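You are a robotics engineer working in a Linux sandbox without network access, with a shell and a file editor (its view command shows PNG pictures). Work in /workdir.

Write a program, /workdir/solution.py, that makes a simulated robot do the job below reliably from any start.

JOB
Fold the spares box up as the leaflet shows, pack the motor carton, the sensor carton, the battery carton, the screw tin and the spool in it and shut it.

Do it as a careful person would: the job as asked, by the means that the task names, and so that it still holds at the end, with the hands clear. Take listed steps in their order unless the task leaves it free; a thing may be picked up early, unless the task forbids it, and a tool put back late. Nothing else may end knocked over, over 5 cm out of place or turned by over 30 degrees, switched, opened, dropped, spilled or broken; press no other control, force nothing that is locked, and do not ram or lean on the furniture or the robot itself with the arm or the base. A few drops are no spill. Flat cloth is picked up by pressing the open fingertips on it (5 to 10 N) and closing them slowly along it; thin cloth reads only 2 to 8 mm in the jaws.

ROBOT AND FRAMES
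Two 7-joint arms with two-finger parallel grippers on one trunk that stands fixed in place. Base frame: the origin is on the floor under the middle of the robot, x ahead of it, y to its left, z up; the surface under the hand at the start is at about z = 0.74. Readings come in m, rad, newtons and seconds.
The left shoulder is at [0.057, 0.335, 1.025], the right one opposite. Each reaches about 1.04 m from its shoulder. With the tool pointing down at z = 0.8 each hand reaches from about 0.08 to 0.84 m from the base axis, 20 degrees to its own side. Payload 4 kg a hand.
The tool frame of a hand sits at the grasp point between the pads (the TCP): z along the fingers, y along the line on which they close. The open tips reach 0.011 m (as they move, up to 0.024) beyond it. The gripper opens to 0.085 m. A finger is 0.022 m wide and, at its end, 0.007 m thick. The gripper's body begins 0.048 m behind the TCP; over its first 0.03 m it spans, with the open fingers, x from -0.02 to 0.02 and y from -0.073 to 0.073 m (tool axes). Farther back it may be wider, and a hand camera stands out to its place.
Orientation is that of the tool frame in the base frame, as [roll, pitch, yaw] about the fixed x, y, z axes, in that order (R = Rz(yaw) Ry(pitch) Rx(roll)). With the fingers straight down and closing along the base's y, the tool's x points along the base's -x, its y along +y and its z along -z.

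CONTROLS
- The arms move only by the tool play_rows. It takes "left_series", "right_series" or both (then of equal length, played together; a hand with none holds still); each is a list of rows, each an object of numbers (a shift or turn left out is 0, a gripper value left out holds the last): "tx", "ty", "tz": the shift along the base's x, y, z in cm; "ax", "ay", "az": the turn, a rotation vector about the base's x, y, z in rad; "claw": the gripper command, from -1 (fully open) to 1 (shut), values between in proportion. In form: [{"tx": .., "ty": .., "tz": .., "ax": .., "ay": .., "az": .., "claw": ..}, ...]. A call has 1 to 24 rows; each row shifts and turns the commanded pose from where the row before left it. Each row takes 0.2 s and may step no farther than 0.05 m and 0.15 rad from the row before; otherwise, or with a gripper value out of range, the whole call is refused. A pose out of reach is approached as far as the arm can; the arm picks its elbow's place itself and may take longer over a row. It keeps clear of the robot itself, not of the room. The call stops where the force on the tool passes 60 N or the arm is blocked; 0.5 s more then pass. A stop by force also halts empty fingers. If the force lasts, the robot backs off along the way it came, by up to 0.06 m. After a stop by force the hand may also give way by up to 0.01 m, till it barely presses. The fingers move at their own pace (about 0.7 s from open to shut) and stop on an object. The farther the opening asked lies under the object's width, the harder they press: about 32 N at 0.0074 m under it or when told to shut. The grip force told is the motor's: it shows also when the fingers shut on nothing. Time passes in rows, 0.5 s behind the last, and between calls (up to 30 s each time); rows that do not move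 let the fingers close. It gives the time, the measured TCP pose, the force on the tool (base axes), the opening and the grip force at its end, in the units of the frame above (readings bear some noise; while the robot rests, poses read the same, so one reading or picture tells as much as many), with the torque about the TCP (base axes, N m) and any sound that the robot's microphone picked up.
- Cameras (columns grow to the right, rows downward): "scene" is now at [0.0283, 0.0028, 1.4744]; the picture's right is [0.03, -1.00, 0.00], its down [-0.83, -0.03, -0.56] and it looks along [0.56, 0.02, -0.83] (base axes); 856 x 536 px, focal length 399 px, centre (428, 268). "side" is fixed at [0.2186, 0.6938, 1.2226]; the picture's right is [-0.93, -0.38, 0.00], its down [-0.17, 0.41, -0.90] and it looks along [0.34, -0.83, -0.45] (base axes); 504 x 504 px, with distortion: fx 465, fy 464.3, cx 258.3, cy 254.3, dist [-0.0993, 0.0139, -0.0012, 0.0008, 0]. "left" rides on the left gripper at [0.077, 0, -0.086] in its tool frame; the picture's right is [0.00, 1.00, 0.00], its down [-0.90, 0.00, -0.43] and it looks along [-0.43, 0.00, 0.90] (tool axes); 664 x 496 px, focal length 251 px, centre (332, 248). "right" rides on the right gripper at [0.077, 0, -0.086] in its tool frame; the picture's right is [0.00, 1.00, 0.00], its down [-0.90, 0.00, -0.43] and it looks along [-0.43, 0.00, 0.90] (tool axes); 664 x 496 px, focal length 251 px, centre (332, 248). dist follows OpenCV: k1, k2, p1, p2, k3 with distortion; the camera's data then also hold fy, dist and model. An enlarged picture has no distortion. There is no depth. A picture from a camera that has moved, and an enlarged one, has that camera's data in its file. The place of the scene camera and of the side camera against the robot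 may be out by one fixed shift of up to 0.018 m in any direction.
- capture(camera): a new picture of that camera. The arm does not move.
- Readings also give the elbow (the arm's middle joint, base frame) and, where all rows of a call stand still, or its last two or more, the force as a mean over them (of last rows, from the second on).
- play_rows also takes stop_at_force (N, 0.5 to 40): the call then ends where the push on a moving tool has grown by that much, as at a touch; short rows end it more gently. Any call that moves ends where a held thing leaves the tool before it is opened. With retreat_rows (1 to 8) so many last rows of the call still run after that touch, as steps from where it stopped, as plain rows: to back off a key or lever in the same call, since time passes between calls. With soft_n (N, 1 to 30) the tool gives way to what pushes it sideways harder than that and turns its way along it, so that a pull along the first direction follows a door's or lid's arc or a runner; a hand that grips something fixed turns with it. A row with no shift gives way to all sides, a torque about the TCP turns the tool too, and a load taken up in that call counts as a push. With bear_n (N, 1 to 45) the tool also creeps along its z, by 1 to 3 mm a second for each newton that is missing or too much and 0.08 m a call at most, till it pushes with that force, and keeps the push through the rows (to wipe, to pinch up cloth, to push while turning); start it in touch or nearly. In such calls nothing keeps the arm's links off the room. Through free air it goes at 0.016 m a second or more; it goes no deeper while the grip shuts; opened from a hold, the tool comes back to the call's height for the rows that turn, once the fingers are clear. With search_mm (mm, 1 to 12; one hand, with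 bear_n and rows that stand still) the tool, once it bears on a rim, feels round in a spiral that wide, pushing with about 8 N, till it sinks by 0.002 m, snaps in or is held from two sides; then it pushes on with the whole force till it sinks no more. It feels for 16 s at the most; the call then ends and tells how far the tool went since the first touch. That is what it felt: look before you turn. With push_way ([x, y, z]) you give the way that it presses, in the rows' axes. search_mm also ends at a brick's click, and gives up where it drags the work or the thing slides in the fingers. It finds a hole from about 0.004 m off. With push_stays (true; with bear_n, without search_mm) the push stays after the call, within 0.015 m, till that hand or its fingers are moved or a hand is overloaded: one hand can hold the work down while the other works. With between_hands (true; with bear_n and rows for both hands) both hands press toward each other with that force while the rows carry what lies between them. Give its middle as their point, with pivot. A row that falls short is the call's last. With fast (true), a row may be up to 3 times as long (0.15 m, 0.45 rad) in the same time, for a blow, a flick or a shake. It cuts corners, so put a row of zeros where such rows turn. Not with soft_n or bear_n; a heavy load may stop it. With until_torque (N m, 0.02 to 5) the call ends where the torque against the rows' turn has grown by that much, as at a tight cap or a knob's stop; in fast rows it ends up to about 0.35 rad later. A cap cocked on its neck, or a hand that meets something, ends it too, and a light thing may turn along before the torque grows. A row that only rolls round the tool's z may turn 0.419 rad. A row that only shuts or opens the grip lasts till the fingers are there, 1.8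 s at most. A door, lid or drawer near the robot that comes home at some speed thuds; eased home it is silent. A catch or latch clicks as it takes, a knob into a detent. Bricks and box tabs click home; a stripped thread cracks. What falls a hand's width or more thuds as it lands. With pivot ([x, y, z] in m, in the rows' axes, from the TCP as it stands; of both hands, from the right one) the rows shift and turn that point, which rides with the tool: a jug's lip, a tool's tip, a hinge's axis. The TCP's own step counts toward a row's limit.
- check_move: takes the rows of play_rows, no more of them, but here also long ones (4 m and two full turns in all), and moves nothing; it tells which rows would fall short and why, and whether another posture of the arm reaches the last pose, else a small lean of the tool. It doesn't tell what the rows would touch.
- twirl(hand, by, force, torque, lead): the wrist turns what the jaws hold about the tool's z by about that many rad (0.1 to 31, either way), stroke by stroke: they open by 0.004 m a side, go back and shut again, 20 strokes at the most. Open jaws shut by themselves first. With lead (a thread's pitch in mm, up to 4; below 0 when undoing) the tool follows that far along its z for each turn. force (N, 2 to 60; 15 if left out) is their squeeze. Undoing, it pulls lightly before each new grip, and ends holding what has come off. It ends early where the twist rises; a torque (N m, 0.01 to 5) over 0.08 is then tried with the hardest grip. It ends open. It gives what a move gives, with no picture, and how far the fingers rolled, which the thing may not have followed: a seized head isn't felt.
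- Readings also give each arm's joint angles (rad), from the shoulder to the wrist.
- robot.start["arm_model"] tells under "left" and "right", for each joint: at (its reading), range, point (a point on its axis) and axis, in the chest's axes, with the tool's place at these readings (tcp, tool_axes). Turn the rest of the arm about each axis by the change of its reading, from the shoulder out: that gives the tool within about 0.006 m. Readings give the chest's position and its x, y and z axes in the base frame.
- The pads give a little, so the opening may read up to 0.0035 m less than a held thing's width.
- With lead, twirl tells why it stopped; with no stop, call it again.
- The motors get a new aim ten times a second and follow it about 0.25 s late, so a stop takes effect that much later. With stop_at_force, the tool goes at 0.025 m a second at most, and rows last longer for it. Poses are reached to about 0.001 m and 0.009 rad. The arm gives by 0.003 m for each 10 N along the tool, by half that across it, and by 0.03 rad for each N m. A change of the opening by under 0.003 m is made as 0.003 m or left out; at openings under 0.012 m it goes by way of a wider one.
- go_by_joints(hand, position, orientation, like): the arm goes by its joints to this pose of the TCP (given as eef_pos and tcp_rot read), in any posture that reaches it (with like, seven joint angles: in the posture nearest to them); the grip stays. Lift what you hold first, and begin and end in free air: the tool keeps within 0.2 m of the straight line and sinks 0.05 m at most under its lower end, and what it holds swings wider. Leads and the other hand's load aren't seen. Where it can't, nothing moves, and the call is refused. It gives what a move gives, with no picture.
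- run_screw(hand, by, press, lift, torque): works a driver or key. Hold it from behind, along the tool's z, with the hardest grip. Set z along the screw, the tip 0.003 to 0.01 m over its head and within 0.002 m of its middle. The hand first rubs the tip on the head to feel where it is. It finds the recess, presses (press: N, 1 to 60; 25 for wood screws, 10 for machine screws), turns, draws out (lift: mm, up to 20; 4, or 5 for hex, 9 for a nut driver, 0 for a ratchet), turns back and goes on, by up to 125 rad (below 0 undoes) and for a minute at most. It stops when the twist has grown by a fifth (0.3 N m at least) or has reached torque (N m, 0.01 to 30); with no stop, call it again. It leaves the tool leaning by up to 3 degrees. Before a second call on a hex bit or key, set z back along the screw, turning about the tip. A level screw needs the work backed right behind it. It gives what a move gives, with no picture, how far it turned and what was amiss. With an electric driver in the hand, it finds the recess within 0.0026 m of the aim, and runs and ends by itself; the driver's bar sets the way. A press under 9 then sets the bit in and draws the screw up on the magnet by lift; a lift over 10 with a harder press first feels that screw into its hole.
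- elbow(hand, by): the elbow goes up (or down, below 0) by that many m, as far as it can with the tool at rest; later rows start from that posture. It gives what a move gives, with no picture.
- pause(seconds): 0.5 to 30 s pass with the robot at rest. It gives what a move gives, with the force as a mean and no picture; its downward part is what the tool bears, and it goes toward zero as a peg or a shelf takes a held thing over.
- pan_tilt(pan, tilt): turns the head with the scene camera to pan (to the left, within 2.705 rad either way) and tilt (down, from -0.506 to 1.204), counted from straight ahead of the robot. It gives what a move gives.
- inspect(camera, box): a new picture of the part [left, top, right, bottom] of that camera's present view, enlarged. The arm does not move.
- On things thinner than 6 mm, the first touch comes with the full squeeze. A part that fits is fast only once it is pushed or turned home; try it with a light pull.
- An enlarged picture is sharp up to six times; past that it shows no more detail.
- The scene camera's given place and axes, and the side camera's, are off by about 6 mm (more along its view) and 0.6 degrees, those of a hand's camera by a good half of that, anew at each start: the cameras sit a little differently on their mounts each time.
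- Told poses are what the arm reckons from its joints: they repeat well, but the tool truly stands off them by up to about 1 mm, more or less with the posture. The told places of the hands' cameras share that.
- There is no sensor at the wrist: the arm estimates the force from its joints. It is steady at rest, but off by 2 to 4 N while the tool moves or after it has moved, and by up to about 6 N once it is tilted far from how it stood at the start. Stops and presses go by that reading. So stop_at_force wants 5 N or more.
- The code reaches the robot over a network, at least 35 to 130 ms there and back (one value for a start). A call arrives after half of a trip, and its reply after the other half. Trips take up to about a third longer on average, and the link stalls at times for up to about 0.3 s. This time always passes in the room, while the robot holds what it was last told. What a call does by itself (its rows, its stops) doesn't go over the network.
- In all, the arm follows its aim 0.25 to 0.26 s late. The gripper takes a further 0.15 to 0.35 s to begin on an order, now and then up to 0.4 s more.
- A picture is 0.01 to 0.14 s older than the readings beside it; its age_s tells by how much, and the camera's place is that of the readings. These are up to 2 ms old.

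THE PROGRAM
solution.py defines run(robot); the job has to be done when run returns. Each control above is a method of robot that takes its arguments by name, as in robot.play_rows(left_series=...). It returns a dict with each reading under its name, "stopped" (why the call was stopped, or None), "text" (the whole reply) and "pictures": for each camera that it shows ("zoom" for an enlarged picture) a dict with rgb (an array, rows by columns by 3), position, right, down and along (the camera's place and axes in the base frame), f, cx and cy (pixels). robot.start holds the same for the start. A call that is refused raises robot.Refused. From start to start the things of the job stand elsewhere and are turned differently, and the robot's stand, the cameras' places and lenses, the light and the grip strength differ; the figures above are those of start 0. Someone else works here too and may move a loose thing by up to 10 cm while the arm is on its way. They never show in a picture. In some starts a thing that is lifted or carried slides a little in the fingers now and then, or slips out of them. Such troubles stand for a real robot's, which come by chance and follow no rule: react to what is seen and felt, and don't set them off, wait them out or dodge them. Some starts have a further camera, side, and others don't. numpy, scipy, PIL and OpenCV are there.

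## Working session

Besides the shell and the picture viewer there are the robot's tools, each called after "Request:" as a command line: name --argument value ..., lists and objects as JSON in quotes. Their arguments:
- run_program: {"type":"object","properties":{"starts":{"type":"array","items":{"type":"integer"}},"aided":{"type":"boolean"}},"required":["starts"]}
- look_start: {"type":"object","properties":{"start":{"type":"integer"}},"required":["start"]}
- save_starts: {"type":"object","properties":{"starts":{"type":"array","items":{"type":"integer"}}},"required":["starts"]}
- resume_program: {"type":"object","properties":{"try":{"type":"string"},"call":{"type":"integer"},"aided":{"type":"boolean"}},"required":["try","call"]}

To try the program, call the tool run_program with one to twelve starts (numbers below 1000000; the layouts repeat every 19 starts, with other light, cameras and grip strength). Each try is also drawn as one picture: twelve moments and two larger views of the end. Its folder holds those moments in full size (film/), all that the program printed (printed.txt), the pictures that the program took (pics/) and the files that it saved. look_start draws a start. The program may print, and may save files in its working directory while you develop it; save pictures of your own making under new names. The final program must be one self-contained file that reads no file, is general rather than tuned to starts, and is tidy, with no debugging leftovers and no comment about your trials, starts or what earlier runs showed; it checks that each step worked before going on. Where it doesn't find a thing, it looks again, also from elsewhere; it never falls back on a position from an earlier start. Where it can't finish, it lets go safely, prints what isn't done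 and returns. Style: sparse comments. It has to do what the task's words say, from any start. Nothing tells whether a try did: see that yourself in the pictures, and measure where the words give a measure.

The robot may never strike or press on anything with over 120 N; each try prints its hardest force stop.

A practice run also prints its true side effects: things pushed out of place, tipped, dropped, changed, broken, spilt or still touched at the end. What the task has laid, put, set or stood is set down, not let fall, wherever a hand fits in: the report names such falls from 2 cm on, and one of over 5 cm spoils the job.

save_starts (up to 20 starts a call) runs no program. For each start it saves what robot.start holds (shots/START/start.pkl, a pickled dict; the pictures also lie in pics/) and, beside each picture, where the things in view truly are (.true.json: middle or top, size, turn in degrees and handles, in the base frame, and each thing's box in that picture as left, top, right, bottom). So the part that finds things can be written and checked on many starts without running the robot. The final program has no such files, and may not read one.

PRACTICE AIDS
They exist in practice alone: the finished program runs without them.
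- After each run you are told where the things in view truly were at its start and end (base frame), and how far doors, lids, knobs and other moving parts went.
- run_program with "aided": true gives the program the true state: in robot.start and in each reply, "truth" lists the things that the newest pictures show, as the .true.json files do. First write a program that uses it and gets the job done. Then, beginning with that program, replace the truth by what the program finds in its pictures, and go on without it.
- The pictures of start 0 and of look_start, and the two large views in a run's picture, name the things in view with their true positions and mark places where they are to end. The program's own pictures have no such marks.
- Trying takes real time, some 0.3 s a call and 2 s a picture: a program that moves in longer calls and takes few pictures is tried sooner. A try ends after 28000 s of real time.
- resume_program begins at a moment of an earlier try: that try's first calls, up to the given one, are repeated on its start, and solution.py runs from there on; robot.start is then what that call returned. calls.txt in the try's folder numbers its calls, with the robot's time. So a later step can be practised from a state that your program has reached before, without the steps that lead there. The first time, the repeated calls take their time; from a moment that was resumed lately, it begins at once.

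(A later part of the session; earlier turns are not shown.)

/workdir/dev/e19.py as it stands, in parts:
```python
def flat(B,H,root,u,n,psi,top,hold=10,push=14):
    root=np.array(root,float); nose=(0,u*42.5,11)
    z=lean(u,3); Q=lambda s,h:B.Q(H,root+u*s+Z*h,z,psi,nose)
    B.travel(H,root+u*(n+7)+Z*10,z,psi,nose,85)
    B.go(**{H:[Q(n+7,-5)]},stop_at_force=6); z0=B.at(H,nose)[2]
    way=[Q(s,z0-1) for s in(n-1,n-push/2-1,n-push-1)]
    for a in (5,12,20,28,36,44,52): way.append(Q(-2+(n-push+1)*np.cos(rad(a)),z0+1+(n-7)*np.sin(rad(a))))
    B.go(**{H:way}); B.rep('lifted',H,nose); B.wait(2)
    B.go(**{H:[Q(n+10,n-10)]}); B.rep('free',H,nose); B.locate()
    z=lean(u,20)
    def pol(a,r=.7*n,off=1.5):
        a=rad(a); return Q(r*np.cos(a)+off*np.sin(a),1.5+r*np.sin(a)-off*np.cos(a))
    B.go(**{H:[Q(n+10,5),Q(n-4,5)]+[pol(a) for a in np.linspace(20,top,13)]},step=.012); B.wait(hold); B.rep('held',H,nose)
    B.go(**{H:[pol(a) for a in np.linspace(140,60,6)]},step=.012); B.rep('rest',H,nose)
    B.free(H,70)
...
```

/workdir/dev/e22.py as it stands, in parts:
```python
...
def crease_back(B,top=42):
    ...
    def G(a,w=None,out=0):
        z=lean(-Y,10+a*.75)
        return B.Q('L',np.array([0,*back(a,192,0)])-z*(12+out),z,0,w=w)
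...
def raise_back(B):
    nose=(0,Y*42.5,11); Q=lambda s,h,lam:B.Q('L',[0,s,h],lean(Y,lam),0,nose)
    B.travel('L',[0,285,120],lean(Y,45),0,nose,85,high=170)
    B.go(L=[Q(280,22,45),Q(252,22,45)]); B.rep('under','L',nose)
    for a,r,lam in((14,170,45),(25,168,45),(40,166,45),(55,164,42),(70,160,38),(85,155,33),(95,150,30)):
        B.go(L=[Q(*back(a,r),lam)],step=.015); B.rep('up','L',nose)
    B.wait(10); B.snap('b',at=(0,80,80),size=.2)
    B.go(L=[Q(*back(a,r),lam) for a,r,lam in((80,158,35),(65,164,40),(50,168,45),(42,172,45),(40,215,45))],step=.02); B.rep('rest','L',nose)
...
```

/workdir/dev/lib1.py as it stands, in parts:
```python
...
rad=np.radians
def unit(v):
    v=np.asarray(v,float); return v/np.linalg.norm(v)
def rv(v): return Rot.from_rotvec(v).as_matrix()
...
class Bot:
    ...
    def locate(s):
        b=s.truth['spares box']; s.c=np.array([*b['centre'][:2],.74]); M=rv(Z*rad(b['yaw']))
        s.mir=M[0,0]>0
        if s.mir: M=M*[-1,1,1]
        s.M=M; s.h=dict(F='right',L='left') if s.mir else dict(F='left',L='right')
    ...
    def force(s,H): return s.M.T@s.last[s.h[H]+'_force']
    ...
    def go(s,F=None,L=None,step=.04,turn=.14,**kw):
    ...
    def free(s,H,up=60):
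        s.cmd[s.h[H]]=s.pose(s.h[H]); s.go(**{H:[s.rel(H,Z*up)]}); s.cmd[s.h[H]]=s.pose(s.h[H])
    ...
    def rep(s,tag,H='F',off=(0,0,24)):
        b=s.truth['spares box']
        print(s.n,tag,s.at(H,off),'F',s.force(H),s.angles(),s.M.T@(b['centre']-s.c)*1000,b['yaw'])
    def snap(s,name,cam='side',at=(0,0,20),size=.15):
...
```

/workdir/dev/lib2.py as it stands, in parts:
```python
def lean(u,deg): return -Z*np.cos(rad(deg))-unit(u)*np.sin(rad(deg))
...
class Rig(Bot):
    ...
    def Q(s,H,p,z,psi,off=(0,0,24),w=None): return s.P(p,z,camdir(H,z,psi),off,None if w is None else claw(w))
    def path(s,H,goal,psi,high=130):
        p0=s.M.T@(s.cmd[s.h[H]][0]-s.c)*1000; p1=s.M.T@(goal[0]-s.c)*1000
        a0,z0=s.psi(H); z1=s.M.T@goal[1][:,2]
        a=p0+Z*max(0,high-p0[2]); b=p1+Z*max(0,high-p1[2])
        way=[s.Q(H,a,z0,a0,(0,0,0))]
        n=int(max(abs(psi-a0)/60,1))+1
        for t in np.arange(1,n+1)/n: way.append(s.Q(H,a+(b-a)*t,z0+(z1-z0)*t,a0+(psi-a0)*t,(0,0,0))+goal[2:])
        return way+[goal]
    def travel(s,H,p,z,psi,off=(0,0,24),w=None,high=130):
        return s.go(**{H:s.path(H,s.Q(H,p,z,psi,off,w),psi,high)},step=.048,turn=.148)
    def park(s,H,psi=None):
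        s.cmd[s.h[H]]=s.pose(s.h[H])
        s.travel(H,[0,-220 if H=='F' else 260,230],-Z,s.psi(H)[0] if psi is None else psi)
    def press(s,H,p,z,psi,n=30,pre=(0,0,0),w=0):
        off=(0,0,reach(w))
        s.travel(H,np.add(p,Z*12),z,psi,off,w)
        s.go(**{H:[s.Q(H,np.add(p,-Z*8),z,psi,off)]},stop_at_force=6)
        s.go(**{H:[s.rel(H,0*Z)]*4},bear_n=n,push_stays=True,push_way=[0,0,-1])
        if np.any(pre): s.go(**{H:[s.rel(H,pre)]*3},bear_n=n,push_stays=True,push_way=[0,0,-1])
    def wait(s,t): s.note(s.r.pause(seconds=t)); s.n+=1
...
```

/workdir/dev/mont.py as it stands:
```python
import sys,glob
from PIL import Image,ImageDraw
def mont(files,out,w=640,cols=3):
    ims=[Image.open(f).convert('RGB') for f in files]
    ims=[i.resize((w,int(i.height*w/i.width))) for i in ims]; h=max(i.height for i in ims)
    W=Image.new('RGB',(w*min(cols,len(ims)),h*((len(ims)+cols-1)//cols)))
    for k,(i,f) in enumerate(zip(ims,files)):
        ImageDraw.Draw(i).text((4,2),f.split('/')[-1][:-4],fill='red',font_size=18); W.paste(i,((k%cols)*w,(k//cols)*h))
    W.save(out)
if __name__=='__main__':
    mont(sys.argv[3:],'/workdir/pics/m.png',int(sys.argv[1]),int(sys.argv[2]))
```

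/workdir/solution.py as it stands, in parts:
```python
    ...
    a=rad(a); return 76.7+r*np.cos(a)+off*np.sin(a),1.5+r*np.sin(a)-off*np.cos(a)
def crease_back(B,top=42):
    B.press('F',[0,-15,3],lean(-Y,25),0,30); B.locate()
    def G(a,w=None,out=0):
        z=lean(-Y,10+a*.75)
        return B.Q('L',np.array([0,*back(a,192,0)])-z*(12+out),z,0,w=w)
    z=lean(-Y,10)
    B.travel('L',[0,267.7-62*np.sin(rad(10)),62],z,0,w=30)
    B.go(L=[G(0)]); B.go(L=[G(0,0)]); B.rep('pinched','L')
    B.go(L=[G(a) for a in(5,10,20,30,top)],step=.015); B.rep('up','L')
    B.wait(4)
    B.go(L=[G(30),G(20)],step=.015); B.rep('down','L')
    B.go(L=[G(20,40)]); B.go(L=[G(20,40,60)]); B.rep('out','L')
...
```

Request:
resume_program --try "028_start3" --call 203 --aided true

```text
start 3: the program ran to its end; ended at 494 s after 30 calls; force stops 0; side effects: none; picture: runs/031_start3/film.png
truly, at the start (base frame, m): spares box middle [0.549, 0.092, 0.741], turned -168.0 degrees; motor carton middle [0.756, 0.037, 0.75], turned 105.0 degrees; spares box inside top [0.55, 0.091, 0.743], turned -168.0 degrees; sensor carton middle [0.778, 0.203, 0.749], turned 153.0 degrees; battery carton middle [0.803, 0.264, 0.748], turned -177.0 degrees; screw tin middle [0.769, -0.209, 0.748], turned 179.0 degrees; spool middle [0.803, -0.042, 0.749], turned 91.0 degrees; alcohol bottle middle [0.553, -0.308, 0.786], turned -90.0 degrees; spares box right lid wing middle [0.488, -0.125, 0.741], turned to 0.0 degrees (shut 90.0, open 0.0); flux bottle middle [0.492, -0.308, 0.772], turned -90.0 degrees; lens fluid bottle middle [0.435, -0.308, 0.781], turned -90.0 degrees; spares box lid flap middle [0.61, -0.189, 0.741], turned to 0.0 degrees (shut 90.0, open 0.0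); glue remover bottle middle [0.615, -0.308, 0.777], turned -90.0 degrees; spares box lid middle [0.591, -0.1, 0.741], turned to 0.0 degrees (shut 90.0, open 0.0); contact cleaner bottle middle [0.675, -0.308, 0.79], turned -90.0 degrees; spares box right back ear middle [0.458, -0.03, 0.741], turned to 0.0 degrees (shut 90.0, open 0.0)
truly, at the end (base frame, m): spares box middle [0.534, 0.103, 0.741], turned -174.0 degrees; motor carton middle [0.756, 0.037, 0.75], turned 105.0 degrees; spares box inside top [0.534, 0.102, 0.743], turned -174.0 degrees; sensor carton middle [0.778, 0.203, 0.749], turned 153.0 degrees; battery carton middle [0.803, 0.264, 0.748], turned -177.0 degrees; screw tin middle [0.769, -0.209, 0.748], turned 179.0 degrees; spool middle [0.803, -0.042, 0.749], turned 91.0 degrees; spares box lid flap middle [0.556, -0.099, 0.884], turned to 93.2 degrees (shut 90.0, open 0.0); spares box lid middle [0.552, -0.061, 0.822], turned to 0.3 degrees (shut 90.0, open 0.0); spares box right lid wing middle [0.463, -0.06, 0.838], turned to 85.5 degrees (shut 90.0, open 0.0); spares box left lid wing middle [0.64, -0.041, 0.838], turned to 82.3 degrees (shut 90.0, open 0.0); spares box wall top middle [0.526, 0.176, 0.789], turned to 93.2 degrees (shut 90.0, open 0.0); alcohol bottle middle [0.553, -0.308, 0.786], turned -90.0 degrees; spares box front wall middle [0.526, 0.18, 0.766], turned to 89.4 degrees (shut 90.0, open 0.0); spares box inner wall middle [0.527, 0.173, 0.766], turned to 85.9 degrees (shut 90.0, open 0.0); glue remover bottle middle [0.615, -0.308, 0.777], turned -90.0 degrees
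truly, parts that move: spares box right lid wing turns from 90 (shut) to 0 (open) degrees: 0 at the start, 0 to 85.5 on the way, 85.5 at the end; spares box lid flap turns from 90 (shut) to 0 (open) degrees: 0 at the start, 0 to 99.8 on the way, 93.2 at the end; spares box lid turns from 90 (shut) to 0 (open) degrees: 0 at the start, -1.4 to 13.3 on the way, 0.3 at the end; spares box right back ear turns from 90 (shut) to 0 (open) degrees: 0 at the start, 0 to 89.4 on the way, 89.3 at the end; spares box wall top turns from 90 (shut) to 0 (open) degrees: 87.7 at the start, 87.7 to 94.3 on the way, 93.2 at the end; spares box left lid wing turns from 90 (shut) to 0 (open) degrees: 82.3 at the start, 82.3 to 82.3 on the way, 82.3 at the end; spares box front wall turns from 90 (shut) to 0 (open) degrees: 89.4 at the start, 89.4 to 90.6 on the way, 89.4 at the end; spares box inner wall turns from 90 (shut) to 0 (open) degrees: 91.4 at the start, 85.8 to 91.4 on the way, 85.9 at the end
6 pinched [ -0.7 265.   14.4] F [ 0.7 -0.6  0.8] lf=99 rlw=86 llw=82 l=0 [0. 0. 1.] -174.0
7 up [ -0.4 211.1 140.1] F [-1.3  1.5  0.7] lf=88 rlw=86 llw=82 l=13 [0. 0. 4.] -174.0
9 down [ -0.6 249.9  79.4] F [ 2.1 -1.8 -0.4] lf=94 rlw=86 llw=82 l=3 [0. 0. 2.] -174.0
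11 out [ -0.1 226.7 132.7] F [-0.8  1.4  1.6] lf=93 bw=8 [0. 0. 1.] -174.0
13 under [ -2.7 259.9  21.6] F [ 0.6  6.6 -2.2] lf=93 rlw=86 llw=82 l=-1 [-1.2 -1.9  1. ] -174.0
14 up [ -0.4 241.9  41.1] F [ 1.4  1.7 -2. ] lf=93 rlw=86 llw=82 l=2 [-1.3 -2.9  1. ] -174.0
15 up [ -0.4 229.6  71.3] F [ 1.4  1.4 -0.1] lf=93 rlw=86 llw=82 l=6 [-1.3 -2.9  1. ] -174.0
16 up [ -0.8 205.2 106.9] F [ 1.9  3.  -1.8] lf=93 rlw=86 llw=82 l=10 [-1.3 -2.9  2. ] -174.0
17 up [ -0.4 172.8 135. ] F [ 1.7  3.5 -0.7] lf=93 rlw=86 llw=82 l=11 [-1.3 -2.9  2. ] -174.0
18 up [ -0.4 133.3 151.6] F [0.9 2.8 0.3] lf=93 rlw=86 l=11 bw=61 [-1.3 -2.9  2. ] -174.0
19 up [ -0.6  92.5 155.9] F [ 0.6  2.1 -0.8] lf=93 rlw=86 l=10 bw=77 [-1.3 -2.9  2. ] -174.0
20 up [ -0.1  65.9 151.3] F [ 2.3  2.8 -1. ] lf=93 rlw=86 l=9 bw=87 [-1.3 -2.9  1. ] -174.0
24 rest [ -0.2 242.6 138.8] F [0.6 0.1 0. ] lf=93 l=0 [-1.3 -2.9  1. ] -174.0
29 parked [  -1.2 -218.9  229.1] F [ 1.1 -0.1 -0.1] lf=93 rlw=86 llw=82 l=0 [-0.3 -3.   1. ] -174.0
```

```bash
cd /workdir; cat > dev/e23.py <<'E'
def back(a,r,off=1.5):
    a=rad(a); return 76.7+r*np.cos(a)+off*np.sin(a),1.5+r*np.sin(a)-off*np.cos(a)
def lidp(l,d,off=1.5):
    l=rad(l); return 76.7-d*np.sin(l)+off*np.cos(l),49.5+d*np.cos(l)+off*np.sin(l)
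def shut(B):
    B.locate()
    z=lean(-Y,35); front=(-11,0,11)
    B.travel('F',[0,-90,38],z,270,front,85); B.go(F=[B.Q('F',[0,-78.5,38],z,270,front)],step=.007); B.rep('back','F',front)
    off=(0,0,24); T=lambda s,h,lam:B.Q('L',[0,s,h],lean(Y,lam),0,(0,0,27))
    B.travel('L',[0,*back(40,215,20)],lean(Y,55),0,off,0,high=220)
    B.go(L=[T(*back(40,168,15),55)]); B.rep('under','L')
    for a,r in((50,168),(62,163),(75,155),(85,145),(93,135)):
        B.go(L=[T(*back(a,r),55)],step=.015); B.rep('up','L')
    for l,d,lam in((18,80,55),(28,73,52),(38,66,48),(48,62,44),(56,62,40),(64,64,36),(72,67,33),(80,71,30),(86,75,28),(91,79,26)):
        B.go(L=[T(*lidp(l,d),lam)],step=.007); B.rep('shut','L'); print('      ',B.force('L'))
        if l in(48,72): B.snap('c%d'%l,at=(0,0,50),size=.16)
    for s,h in((-20,51),(-40,50),(-55,49),(-55,45),(-55,41)):
        B.go(L=[T(s,h,20)]*2,step=.007); B.rep('press','L'); print('      ',B.force('L'))
    B.wait(8)
    for s,h in((-52,52),(-50,60),(-45,75),(-30,100)):
        B.go(L=[T(s,h,20)]*2,step=.007); B.rep('ease','L'); print('      ',B.force('L'))
    B.snap('d',at=(0,0,40),size=.16)
def run(robot):
    B=Rig(robot); B.angles=lambda:' '.join('%s=%.0f'%(''.join(w[0] for w in n[11:].split()),t['now']) for n,t in B.truth.items() if 'now' in t and n in B.fresh and ('lid' in n or 'back w' in n))
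    shut(B)
E
cat dev/lib1.py dev/lib2.py dev/e23.py > solution.py
```

```text
(no output)
```

Request:
resume_program --try "031_start3" --call 232 --aided true

```text
start 3: the program ran to its end; ended at 546 s after 33 calls; force stops 8, the hardest at 70 N; side effects: kit box front is still touched; kit box lid is still touched; picture: runs/032_start3/film.png
truly, at the start (base frame, m): spares box middle [0.549, 0.092, 0.741], turned -168.0 degrees; motor carton middle [0.756, 0.037, 0.75], turned 105.0 degrees; spares box inside top [0.55, 0.091, 0.743], turned -168.0 degrees; sensor carton middle [0.778, 0.203, 0.749], turned 153.0 degrees; battery carton middle [0.803, 0.264, 0.748], turned -177.0 degrees; screw tin middle [0.769, -0.209, 0.748], turned 179.0 degrees; spool middle [0.803, -0.042, 0.749], turned 91.0 degrees; alcohol bottle middle [0.553, -0.308, 0.786], turned -90.0 degrees; spares box right lid wing middle [0.488, -0.125, 0.741], turned to 0.0 degrees (shut 90.0, open 0.0); flux bottle middle [0.492, -0.308, 0.772], turned -90.0 degrees; lens fluid bottle middle [0.435, -0.308, 0.781], turned -90.0 degrees; spares box lid flap middle [0.61, -0.189, 0.741], turned to 0.0 degrees (shut 90.0, open 0.0); glue remover bottle middle [0.615, -0.308, 0.777], turned -90.0 degrees; spares box lid middle [0.591, -0.1, 0.741], turned to 0.0 degrees (shut 90.0, open 0.0); contact cleaner bottle middle [0.675, -0.308, 0.79], turned -90.0 degrees; spares box right back ear middle [0.458, -0.03, 0.741], turned to 0.0 degrees (shut 90.0, open 0.0)
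truly, at the end (base frame, m): spares box middle [0.541, 0.175, 0.743], turned -174.0 degrees; motor carton middle [0.756, 0.037, 0.75], turned 105.0 degrees; spares box inside top [0.542, 0.174, 0.744], turned -174.0 degrees; sensor carton middle [0.778, 0.203, 0.749], turned 153.0 degrees; battery carton middle [0.803, 0.264, 0.748], turned -177.0 degrees; screw tin middle [0.769, -0.209, 0.748], turned 179.0 degrees; spool middle [0.803, -0.042, 0.749], turned 91.0 degrees; spares box wall top middle [0.534, 0.249, 0.79], turned to 83.0 degrees (shut 90.0, open 0.0); spares box front wall middle [0.534, 0.252, 0.766], turned to 89.5 degrees (shut 90.0, open 0.0); spares box lid middle [0.544, 0.144, 0.848], turned to 36.5 degrees (shut 90.0, open 0.0); spares box inner wall middle [0.535, 0.245, 0.767], turned to 96.1 degrees (shut 90.0, open 0.0); spares box lid flap middle [0.539, 0.203, 0.891], turned to 93.2 degrees (shut 90.0, open 0.0); spares box right lid wing middle [0.455, 0.152, 0.839], turned to 85.5 degrees (shut 90.0, open 0.0); spares box back wall middle [0.549, 0.1, 0.768], turned to 90.6 degrees (shut 90.0, open 0.0); spares box right back ear middle [0.484, 0.098, 0.768], turned to 92.3 degrees (shut 90.0, open 0.0); spares box left lid wing middle [0.634, 0.169, 0.84], turned to 74.5 degrees (shut 90.0, open 0.0)
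truly, parts that move: spares box right lid wing turns from 90 (shut) to 0 (open) degrees: 0 at the start, 0 to 85.5 on the way, 85.5 at the end; spares box lid flap turns from 90 (shut) to 0 (open) degrees: 0 at the start, 0 to 99.8 on the way, 93.2 at the end; spares box lid turns from 90 (shut) to 0 (open) degrees: 0 at the start, -1.4 to 41.6 on the way, 36.5 at the end; spares box right back ear turns from 90 (shut) to 0 (open) degrees: 0 at the start, 0 to 116.7 on the way, 92.3 at the end; spares box wall top turns from 90 (shut) to 0 (open) degrees: 87.7 at the start, 83 to 94.3 on the way, 83 at the end; spares box left lid wing turns from 90 (shut) to 0 (open) degrees: 82.3 at the start, 74 to 82.3 on the way, 74.5 at the end; spares box front wall turns from 90 (shut) to 0 (open) degrees: 89.4 at the start, 89.4 to 90.6 on the way, 89.5 at the end; spares box inner wall turns from 90 (shut) to 0 (open) degrees: 91.4 at the start, 85.8 to 96.1 on the way, 96.1 at the end
 8 (right hand): the force on the tool passed its limit at 63 N (the readings are from after the stop); the commanded pose is now the measured one']
23 press [-15.7   5.7  95.8] F [1.7 5.5 4.2] lf=93 l=41 rlw=86 llw=76 bw=91 [-15.3 -30.6   1. ] -172.0
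       [1.7 5.5 4.2]
  !! 24 ['stops so far: 4, the hardest at 70 N', 'stopped in row 9 (right hand): the force on the tool passed its limit at 63 N (the readings are from after the stop); the commanded pose is now the measured one']
24 press [-19.1  -5.4  96.2] F [3.  4.5 4.4] lf=93 l=41 rlw=86 llw=75 bw=91 [-18.5 -42.3   1. ] -171.0
       [3.  4.5 4.4]
  !! 25 ['stops so far: 5, the hardest at 70 N', 'stopped in row 9 (right hand): the force on the tool passed its limit at 67 N (the readings are from after the stop); the commanded pose is now the measured one']
25 press [-22.7 -19.5  95.9] F [3.9 7.5 6.9] lf=93 l=41 rlw=86 llw=75 bw=91 [-22. -56.   1.] -171.0
       [3.9 7.5 6.9]
  !! 26 ['stops so far: 6, the hardest at 70 N', 'stopped in row 8 (right hand): the force on the tool passed its limit at 64 N (the readings are from after the stop); the commanded pose is now the measured one']
26 press [-24.5 -28.6  95.8] F [2.6 6.  6.7] lf=93 l=41 rlw=86 llw=75 bw=91 [-23.9 -64.9   1. ] -171.0
       [2.6 6.  6.7]
  !! 27 ['stops so far: 7, the hardest at 70 N', 'stopped in row 8 (right hand): the force on the tool passed its limit at 65 N (the readings are from after the stop); the commanded pose is now the measured one']
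27 press [-24.8 -33.6  95.5] F [2.6 5.9 4.7] lf=93 l=41 rlw=86 llw=74 bw=91 [-23.5 -70.9   1. ] -170.0
       [2.6 5.9 4.7]
  !! 29 ['stops so far: 8, the hardest at 70 N', 'stopped in row 9 (right hand): the force on the tool passed its limit at 61 N (the readings are from after the stop); the commanded pose is now the measured one']
29 ease [-23.4 -38.7  94.9] F [1.1 6.3 4.5] lf=93 l=41 rlw=86 llw=74 bw=91 [-23.1 -76.    1. ] -170.0
       [1.1 6.3 4.5]
  !! 30 ['stops so far: 8, the hardest at 70 N']
30 ease [-21.  -40.9  93.6] F [-12.6  20.1  40.8] lf=93 l=42 rlw=86 llw=74 bw=91 [-21.3 -78.2   1. ] -171.0
       [-12.6  20.1  40.8]
  !! 31 ['stops so far: 8, the hardest at 70 N']
31 ease [-13.  -38.3  89.9] F [-10.9  12.2  18. ] lf=93 l=41 rlw=86 llw=74 bw=91 [-19.4 -79.4   1. ] -171.0
       [-10.9  12.2  18. ]
  !! 32 ['stops so far: 8, the hardest at 70 N']
32 ease [  0.2 -30.6 102. ] F [-1.2  2.6 -1. ] lf=93 l=37 rlw=86 llw=74 bw=91 [-14.5 -70.9   3. ] -174.0
       [-1.2  2.6 -1. ]
```

```bash
cd /workdir; head -36 runs/032_start3/printed.txt | cut -c1-150; python3 dev/mont.py 800 2 runs/032_start3/c48.png runs/032_start3/d.png
```

```text
2 back [ -0.4 -78.9  38.2] F [ 2.  -2.9 -1.9] lf=93 bw=42 [0. 0. 1.] -174.0
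4 under [  1.4 217.4 100. ] F [-0.3  0.4 -1. ] lf=93 l=0 rlw=86 llw=82 [0. 0. 1.] -174.0
5 up [  1.3 187.8 131.2] F [ 0.8  1.1 -0.1] lf=93 l=1 rlw=86 llw=82 [0. 0. 2.] -174.0
6 up [  1.4 156.6 147. ] F [ 0.4  2.4 -1.7] lf=93 l=2 rlw=86 llw=82 [-0.1 -1.   2. ] -174.0
7 up [  1.2 120.4 152.4] F [1.1 3.1 0.6] lf=93 l=4 rlw=86 llw=82 [-0.1 -1.   2. ] -174.0
8 up [  0.8  92.9 147.7] F [ 1.   2.5 -1.3] lf=93 l=5 rlw=86 llw=82 [-0.1 -1.   2. ] -174.0
9 up [  1.8  73.  138.7] F [ 1.7  2.6 -0.9] lf=93 l=6 rlw=86 llw=82 bw=89 [-0.1 -1.   2. ] -174.0
10 shut [  1.1  56.1 128.4] F [ 0.4  4.3 -0.7] lf=93 l=15 rlw=86 llw=82 bw=90 [-0.1 -1.   2. ] -174.0
       [ 0.4  4.3 -0.7]
11 shut [  0.9  46.5 117.5] F [ 1.6  3.2 -0.1] lf=93 l=24 rlw=86 llw=82 bw=90 [-0.1 -1.   1. ] -174.0
       [ 1.6  3.2 -0.1]
12 shut [  0.5  40.  105.8] F [1.9 3.3 1. ] lf=93 l=33 rlw=86 llw=82 bw=90 [-0.1 -1.   1. ] -174.0
       [1.9 3.3 1. ]
13 shut [ 0.8 34.  96.7] F [2.2 5.5 4.7] lf=93 l=41 rlw=86 llw=82 bw=90 [-0.1 -1.   1. ] -174.0
       [2.2 5.5 4.7]
16 shut [-0.6 31.2 96.6] F [ 3.9 10.9 12.2] lf=93 l=42 rlw=86 llw=81 bw=91 [-1.4 -3.9  1. ] -174.0
       [ 3.9 10.9 12.2]
17 shut [-2.  28.7 96. ] F [ 6.8 18.6 24. ] lf=93 l=42 rlw=86 llw=80 bw=91 [-2.6 -5.8  1. ] -174.0
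       [ 6.8 18.6 24. ]
18 shut [-3.5 25.7 95.9] F [ 8.7 24.7 35.6] lf=93 l=41 rlw=86 llw=79 bw=91 [-3.9 -8.6  1. ] -173.0
       [ 8.7 24.7 35.6]
20 shut [-4.8 22.3 95.5] F [10.9 33.1 46.5] lf=93 l=41 rlw=86 llw=78 bw=92 [ -5.2 -11.5   1. ] -173.0
       [10.9 33.1 46.5]
  !! 21 ['stops so far: 1, the hardest at 63 N', 'stopped in row 2 (right hand): the force on the tool passed its limit at 63 N (the readings are from
21 shut [-6.9 22.9 96.6] F [0.7 5.1 5. ] lf=93 l=41 rlw=86 llw=78 bw=91 [ -7.4 -13.3   1. ] -173.0
       [0.7 5.1 5. ]
  !! 22 ['stops so far: 2, the hardest at 70 N', 'stopped in row 8 (right hand): the force on the tool passed its limit at 70 N (the readings are from
22 shut [-11.2  15.1  96.2] F [1.6 6.  4.3] lf=93 l=41 rlw=86 llw=76 bw=91 [-11.3 -20.9   1. ] -172.0
       [1.6 6.  4.3]
  !! 23 ['stops so far: 3, the hardest at 70 N', 'stopped in row 8 (right hand): the force on the tool passed its limit at 63 N (the readings are from
23 press [-15.7   5.7  95.8] F [1.7 5.5 4.2] lf=93 l=41 rlw=86 llw=76 bw=91 [-15.3 -30.6   1. ] -172.0
       [1.7 5.5 4.2]
  !! 24 ['stops so far: 4, the hardest at 70 N', 'stopped in row 9 (right hand): the force on the tool passed its limit at 63 N (the readings are from
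24 press [-19.1  -5.4  96.2] F [3.  4.5 4.4] lf=93 l=41 rlw=86 llw=75 bw=91 [-18.5 -42.3   1. ] -171.0
       [3.  4.5 4.4]
  !! 25 ['stops so far: 5, the hardest at 70 N', 'stopped in row 9 (right hand): the force on the tool passed its limit at 67 N (the readings are from
```

View /workdir/pics/m.png

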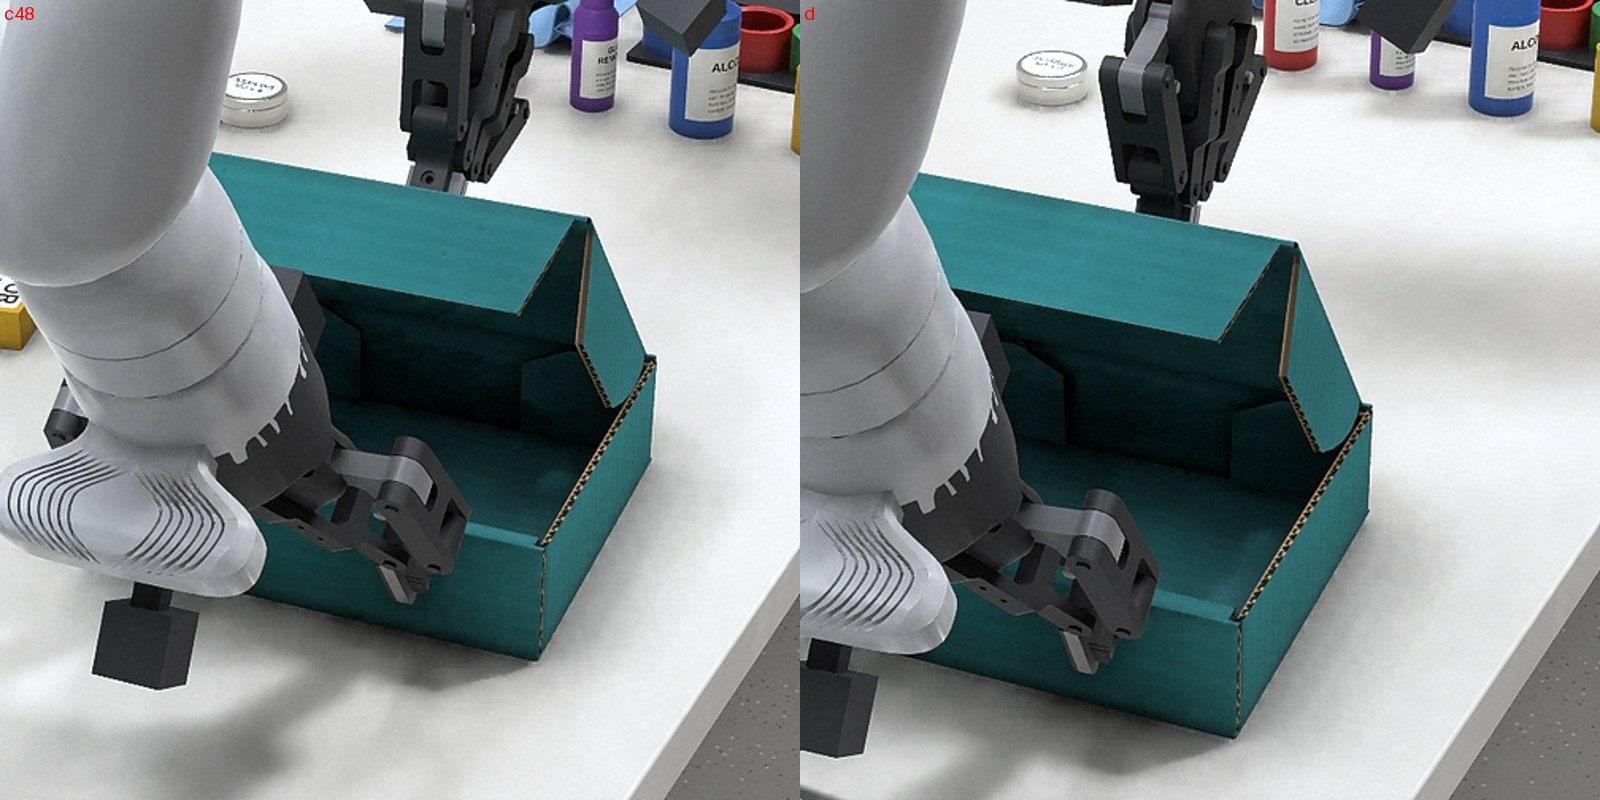

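```bash
cd /workdir; python3 - <<'E'
a=open('dev/e19.py').read(); b=open('dev/e22.py').read(); c=open('dev/e23.py').read()
s=a[:a.index('def run')]+b[:b.index('def run')].replace('10+a*.75','10+a*1.05')+c[c.index('def lidp'):c.index('def run')]
s=s.replace("B.rep('up','L',nose)","").replace("; \n","\n").replace("B.rep('up','L')","").replace("B.rep('lifted',H,nose); ","").replace("B.rep('free',H,nose); ","")
s=s.replace("B.go(L=[T(*lidp(l,d),lam)],step=.007); B.rep('shut','L'); print('      ',B.force('L'))","r=B.go(L=[T(*lidp(l,d),lam)],step=.007); B.rep('shut','L'); print('      ',B.force('L'))\n        if np.linalg.norm(B.force('L'))>25: B.snap('x',at=(0,0,50),size=.16); return")
s=s.replace("B.rep('press','L'); print('      ',B.force('L'))","B.rep('press','L')").replace("B.rep('ease','L'); print('      ',B.force('L'))","B.rep('ease','L')").replace("B.rep('shut','L'); print('      ',B.force('L'))","B.rep('shut','L')")
s+='''def run(robot):
    B=Rig(robot); B.angles=lambda:' '.join('%s=%.0f'%(''.join(w[0] for w in n[11:].split()),t['now']) for n,t in B.truth.items() if 'now' in t and n in B.fresh and ('lid' in n or 'back w' in n))
    B.press('F',[-20,140,3],lean(-Y,35),0,36,pre=Y*6); B.locate()
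    flat(B,'L',[20,267.7,0],Y,39.3,0,172,push=11)
    B.free('F',20); B.park('L',270)
    for sg in(1,-1):
        B.press('F',[0,148,3],lean(-Y,30),0,36,pre=X*sg*5); B.locate()
        flat(B,'L',[sg*87.1,222,0],X*sg,40,270,168,push=11)
        B.free('F',20)
    B.park('L',0)
    crease_back(B)
    raise_back(B)
    B.free('F',20); B.park('F',270); B.free('L',100); B.park('L',0); B.rep('parked')
    shut(B)
'''
open('dev/e24.py','w').write(s)
E
sed -i "s/print(s.n,tag,s.at(H,off),'F',s.force(H),s.angles(),s.M.T@(b\['centre'\]-s.c)\*1000,b\['yaw'\])/print(s.n,tag,s.at(H,off).round().astype(int),'F',s.force(H).round().astype(int),s.angles(),(s.M.T@(b['centre']-s.c)*1000).round().astype(int)[:2],b['yaw'])/" dev/lib1.py
cat dev/lib1.py dev/lib2.py dev/e24.py > solution.py; python3 -m py_compile solution.py
```

```text
(no output)
```

Request:
resume_program --try "027_start3" --call 156 --aided true

```text
start 3: the program ran to its end; ended at 536 s after 107 calls; force stops 0; side effects: none; picture: runs/033_start3/film.png
truly, at the start (base frame, m): spares box middle [0.549, 0.092, 0.741], turned -168.0 degrees; motor carton middle [0.756, 0.037, 0.75], turned 105.0 degrees; spares box inside top [0.55, 0.091, 0.743], turned -168.0 degrees; sensor carton middle [0.778, 0.203, 0.749], turned 153.0 degrees; battery carton middle [0.803, 0.264, 0.748], turned -177.0 degrees; screw tin middle [0.769, -0.209, 0.748], turned 179.0 degrees; spool middle [0.803, -0.042, 0.749], turned 91.0 degrees; alcohol bottle middle [0.553, -0.308, 0.786], turned -90.0 degrees; spares box right lid wing middle [0.488, -0.125, 0.741], turned to 0.0 degrees (shut 90.0, open 0.0); flux bottle middle [0.492, -0.308, 0.772], turned -90.0 degrees; lens fluid bottle middle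 [0.435, -0.308, 0.781], turned -90.0 degrees; spares box lid flap middle [0.61, -0.189, 0.741], turned to 0.0 degrees (shut 90.0, open 0.0); glue remover bottle middle [0.615, -0.308, 0.777], turned -90.0 degrees; spares box lid middle [0.591, -0.1, 0.741], turned to 0.0 degrees (shut 90.0, open 0.0); contact cleaner bottle middle [0.675, -0.308, 0.79], turned -90.0 degrees; spares box right back ear middle [0.458, -0.03, 0.741], turned to 0.0 degrees (shut 90.0, open 0.0)
truly, at the end (base frame, m): spares box middle [0.529, 0.114, 0.741], turned -174.0 degrees; motor carton middle [0.756, 0.037, 0.75], turned 105.0 degrees; spares box inside top [0.53, 0.112, 0.743], turned -174.0 degrees; sensor carton middle [0.778, 0.203, 0.749], turned 153.0 degrees; battery carton middle [0.803, 0.264, 0.748], turned -177.0 degrees; screw tin middle [0.769, -0.209, 0.748], turned 179.0 degrees; spool middle [0.803, -0.042, 0.749], turned 91.0 degrees; spares box front wall middle [0.522, 0.19, 0.766], turned to 89.7 degrees (shut 90.0, open 0.0); spares box wall top middle [0.522, 0.187, 0.79], turned to 74.1 degrees (shut 90.0, open 0.0); spares box inner wall middle [0.523, 0.183, 0.768], turned to 104.7 degrees (shut 90.0, open 0.0); spares box right front ear middle [0.46, 0.181, 0.766], turned to 89.9 degrees (shut 90.0, open 0.0); spares box lid flap middle [0.536, 0.049, 0.892], turned to 100.8 degrees (shut 90.0, open 0.0); spares box lid middle [0.539, 0.013, 0.832], turned to 78.6 degrees (shut 90.0, open 0.0); spares box left side middle [0.621, 0.123, 0.766], turned to 88.3 degrees (shut 90.0, open 0.0); spares box right side middle [0.438, 0.105, 0.766], turned to 88.3 degrees (shut 90.0, open 0.0); spares box left lid wing middle [0.623, 0.04, 0.83], turned to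 93.7 degrees (shut 90.0, open 0.0)
truly, parts that move: spares box right lid wing turns from 90 (shut) to 0 (open) degrees: 0 at the start, 0 to 162.1 on the way, 103.2 at the end; spares box lid flap turns from 90 (shut) to 0 (open) degrees: 0 at the start, 0 to 169.8 on the way, 100.8 at the end; spares box lid turns from 90 (shut) to 0 (open) degrees: 0 at the start, -1.1 to 128 on the way, 78.6 at the end; spares box right back ear turns from 90 (shut) to 0 (open) degrees: 0 at the start, 0 to 89.2 on the way, 89.1 at the end; spares box wall top turns from 90 (shut) to 0 (open) degrees: 87.8 at the start, 74.1 to 95.1 on the way, 74.1 at the end; spares box front wall turns from 90 (shut) to 0 (open) degrees: 89.4 at the start, 89.4 to 90.5 on the way, 89.7 at the end; spares box inner wall turns from 90 (shut) to 0 (open) degrees: 91.4 at the start, 85.3 to 104.7 on the way, 104.7 at the end; spares box right front ear turns from 90 (shut) to 0 (open) degrees: 89.6 at the start, 89.6 to 90.9 on the way, 89.9 at the end
 base, trunk or arm so far: 61 N', 'stops so far: 1']
88 shut [-2 35 95] F [1 2 0] lf=102 l=120 llw=108 bw=19 rlw=109 [ 1 -1] -174.0
  !! 90 ['hardest press of base, trunk or arm so far: 61 N', 'stops so far: 1']
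90 shut [-1 29 88] F [1 1 0] lf=102 l=124 llw=108 bw=20 rlw=109 [ 1 -1] -174.0
  !! 91 ['hardest press of base, trunk or arm so far: 61 N', 'stops so far: 1']
91 shut [-1 22 82] F [ 2  3 -1] lf=102 l=127 llw=107 bw=21 rlw=108 [ 1 -1] -174.0
  !! 92 ['hardest press of base, trunk or arm so far: 61 N', 'stops so far: 1']
92 shut [-1 16 75] F [1 2 3] lf=102 l=127 llw=107 bw=27 rlw=108 [ 1 -1] -174.0
  !! 94 ['hardest press of base, trunk or arm so far: 61 N', 'stops so far: 1']
94 shut [-1 10 70] F [3 3 8] lf=102 l=127 llw=107 bw=31 rlw=108 [ 1 -1] -174.0
  !! 95 ['hardest press of base, trunk or arm so far: 61 N', 'stops so far: 1']
95 shut [-1  6 66] F [ 4  7 10] lf=102 l=128 llw=114 bw=34 rlw=114 [ 1 -1] -174.0
  !! 96 ['hardest press of base, trunk or arm so far: 61 N', 'stops so far: 1']
96 shut [-3  3 64] F [ 6 12 17] lf=102 l=128 llw=116 bw=35 rlw=116 [ 0 -3] -174.0
  !! 97 ['hardest press of base, trunk or arm so far: 61 N', 'stops so far: 1']
97 press [-6 -9 63] F [ 2 18 16] lf=102 l=128 llw=118 rlw=118 [-3 -9] -174.0
  !! 98 ['hardest press of base, trunk or arm so far: 61 N', 'stops so far: 1']
98 press [ -8 -27  66] F [ 0 21 22] lf=102 l=127 llw=120 rlw=121 [ -3 -10] -174.0
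  !! 99 ['hardest press of base, trunk or arm so far: 61 N', 'stops so far: 1']
99 press [ -8 -46  64] F [-2 14 16] lf=101 l=125 llw=127 rlw=128 [-2 -8] -174.0
  !! 100 ['hardest press of base, trunk or arm so far: 61 N', 'stops so far: 1']
100 press [ -8 -47  64] F [-1 14 20] lf=101 l=124 llw=128 rlw=129 [-2 -8] -174.0
  !! 101 ['hardest press of base, trunk or arm so far: 61 N', 'stops so far: 1']
101 press [ -8 -48  63] F [ 0 14 24] lf=101 l=124 llw=132 rlw=132 [-2 -8] -174.0
  !! 103 ['hardest press of base, trunk or arm so far: 61 N', 'stops so far: 1']
103 ease [ -1 -50  54] F [0 3 1] lf=101 l=120 llw=102 [3 1] -174.0
  !! 104 ['hardest press of base, trunk or arm so far: 61 N', 'stops so far: 1']
104 ease [ -1 -49  63] F [2 3 0] lf=101 l=117 llw=102 [3 1] -174.0
  !! 105 ['hardest press of base, trunk or arm so far: 61 N', 'stops so far: 1']
105 ease [ -1 -44  78] F [1 1 2] lf=101 l=111 llw=102 rlw=103 [3 1] -174.0
  !! 106 ['hardest press of base, trunk or arm so far: 61 N', 'stops so far: 1']
106 ease [ -1 -28 103] F [ 1  2 -1] lf=101 l=79 llw=94 [4 2] -174.0
```

```bash
cd /workdir; grep -v "!! .* \['hardest press of base, trunk or arm so far: 61 N', 'stops so far: 1'\]" runs/033_start3/printed.txt | cut -c1-330 | head -40
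```

```text
11 held [ 20 240   8] F [2 4 4] lf=170 l=0 llw=0 bw=-0 rlw=0 [0 0] -174.0
12 rest [ 20 282  24] F [2 3 0] lf=102 l=0 llw=0 bw=-0 rlw=0 [0 0] -174.0
27 held [ 61 223  11] F [2 0 4] lf=102 l=0 llw=0 bw=-0 rlw=162 [0 0] -173.0
28 rest [104 223  24] F [0 1 0] lf=102 l=0 llw=0 bw=-0 rlw=97 [0 0] -173.0
41 held [-60 222  13] F [0 2 3] lf=102 l=0 llw=157 bw=-0 rlw=97 [0 0] -174.0
42 rest [-101  223   27] F [1 2 0] lf=102 l=0 llw=94 bw=-0 rlw=97 [0 0] -174.0
52 pinched [  0 266  13] F [ 1 -1  1] lf=100 l=0 rlw=97 [-1  0] -174.0
  !! 53 ['the left wrist leant on something, up to 61 N', 'hardest press of base, trunk or arm so far: 61 N', 'stops so far: 1', 'stopped in row 13 (left hand): the arm was blocked (hand on the other arm); the commanded pose is now the measured one']
  !! 55 ['the left wrist leant on something, up to 8 N', 'hardest press of base, trunk or arm so far: 61 N', 'stops so far: 1']
55 down [  0 250  78] F [-1 -1  0] lf=102 l=4 rlw=97 [-2 -2] -175.0
57 out [  1 219 130] F [1 1 0] bw=5 [-2 -2] -175.0
59 under [ -1 259  22] F [ 2 12  0] lf=102 l=-1 rlw=97 [-3 -7] -174.0
70 rest [  1 243 139] F [ 0  1 -1] lf=102 [ -2 -14] -174.0
75 parked [   0 -220  229] F [ 3  0 -1] lf=102 l=43 llw=94 rlw=97 [ -1 -15] -174.0
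77 back [  0 -79  37] F [0 1 0] lf=102 [0 0] -174.0
79 under [ -1 218  99] F [1 0 0] lf=102 l=43 llw=94 rlw=97 [0 0] -174.0
85 shut [ -2  56 129] F [0 4 2] lf=102 l=93 llw=106 bw=28 rlw=107 [ 0 -2] -174.0
86 shut [ -1  46 116] F [2 2 1] lf=102 l=104 llw=108 bw=24 rlw=109 [ 1 -1] -174.0
87 shut [ -1  41 105] F [1 3 0] lf=102 l=113 llw=108 bw=20 rlw=109 [ 1 -1] -174.0
88 shut [-2 35 95] F [1 2 0] lf=102 l=120 llw=108 bw=19 rlw=109 [ 1 -1] -174.0
90 shut [-1 29 88] F [1 1 0] lf=102 l=124 llw=108 bw=20 rlw=109 [ 1 -1] -174.0
91 shut [-1 22 82] F [ 2  3 -1] lf=102 l=127 llw=107 bw=21 rlw=108 [ 1 -1] -174.0
92 shut [-1 16 75] F [1 2 3] lf=102 l=127 llw=107 bw=27 rlw=108 [ 1 -1] -174.0
94 shut [-1 10 70] F [3 3 8] lf=102 l=127 llw=107 bw=31 rlw=108 [ 1 -1] -174.0
95 shut [-1  6 66] F [ 4  7 10] lf=102 l=128 llw=114 bw=34 rlw=114 [ 1 -1] -174.0
96 shut [-3  3 64] F [ 6 12 17] lf=102 l=128 llw=116 bw=35 rlw=116 [ 0 -3] -174.0
97 press [-6 -9 63] F [ 2 18 16] lf=102 l=128 llw=118 rlw=118 [-3 -9] -174.0
98 press [ -8 -27  66] F [ 0 21 22] lf=102 l=127 llw=120 rlw=121 [ -3 -10] -174.0
99 press [ -8 -46  64] F [-2 14 16] lf=101 l=125 llw=127 rlw=128 [-2 -8] -174.0
100 press [ -8 -47  64] F [-1 14 20] lf=101 l=124 llw=128 rlw=129 [-2 -8] -174.0
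101 press [ -8 -48  63] F [ 0 14 24] lf=101 l=124 llw=132 rlw=132 [-2 -8] -174.0
103 ease [ -1 -50  54] F [0 3 1] lf=101 l=120 llw=102 [3 1] -174.0
104 ease [ -1 -49  63] F [2 3 0] lf=101 l=117 llw=102 [3 1] -174.0
105 ease [ -1 -44  78] F [1 1 2] lf=101 l=111 llw=102 rlw=103 [3 1] -174.0
106 ease [ -1 -28 103] F [ 1  2 -1] lf=101 l=79 llw=94 [4 2] -174.0
```

```bash
cd /workdir
sed -n 196,210p runs/033_start3/calls.txt
python3 - <<'E'
a=open('/workdir/dev/e24.py').read()
s=a[a.index('def back('):a.index('def crease_back')]+a[a.index('def lidp'):a.index('def run')]
s+='''def crease_back(B):
    B.press('F',[25,-15,3],lean(-Y,25),0,30); B.locate()
    def G(b,l,w=None,out=0):
        T=rv(X*rad(b+l)); z=T@unit(lean(Y,30)-X*.1)
        p=np.array([0,*back(b,48,0)])+T@[-86,90,11]
        return B.Q('L',p-z*out,z,270,w=w)
    g=G(0,0,30,70); B.go(L=B.path('L',g,270),step=.048,turn=.148)
    B.go(L=[G(0,0)]); B.go(L=[G(0,0,0)]); B.rep('pinched','L')
    for b,l in((10,0),(20,-2),(35,-4),(50,-6),(62,-8)):
        B.go(L=[G(b,l)],step=.012,turn=.08); B.rep('up','L')
    B.wait(7); B.snap('a',at=(0,80,80),size=.2)
    B.go(L=[G(50,-4),G(40,-2),G(33,0)],step=.015,turn=.1); B.rep('down','L')
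    B.go(L=[G(33,0,30)]); B.go(L=[G(33,0,30,70)]); B.rep('out','L')
def raise_back(B):
    off=(0,0,24); T=lambda s,h,lam:B.Q('L',[0,s,h],lean(Y,lam),0,(0,0,27))
    B.travel('L',[0,*back(27,215,20)],lean(Y,55),0,off,0,high=220)
    B.go(L=[T(*back(27,172,17),55)]); B.rep('under','L')
    for a,r in((36,170),(50,168),(62,163),(75,155),(85,145),(96,135)):
        B.go(L=[T(*back(a,r),55)],step=.015); B.rep('up','L')
    B.wait(8)
    B.go(L=[T(*back(a,r),55) for a,r in((80,150),(65,163),(50,168),(40,170),(38,215))],step=.02); B.rep('rest','L')
def run(robot):
    B=Rig(robot); B.angles=lambda:' '.join('%s=%.0f'%(''.join(w[0] for w in n[11:].split()),t['now']) for n,t in B.truth.items() if 'now' in t and n in B.fresh and ('lid' in n or 'back w' in n))
    crease_back(B)
    raise_back(B)
    B.free('F',20); B.park('F',270); B.free('L',100); B.park('L',0); B.rep('parked')
    shut(B)
'''
open('/workdir/dev/e25.py','w').write(s)
E
cat dev/lib1.py dev/lib2.py dev/e25.py > solution.py; python3 -m py_compile solution.py
```

```text
196 408.3 s play_rows
197 418.8 s pause
198 420.8 s play_rows
199 422.5 s play_rows
200 423.3 s play_rows
201 429.4 s play_rows
202 432.5 s play_rows
203 434.9 s play_rows
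204 435.9 s play_rows
205 437.3 s play_rows
206 439.2 s play_rows
207 440.1 s play_rows
208 441.5 s play_rows
209 445.1 s play_rows
210 449.7 s pause
```

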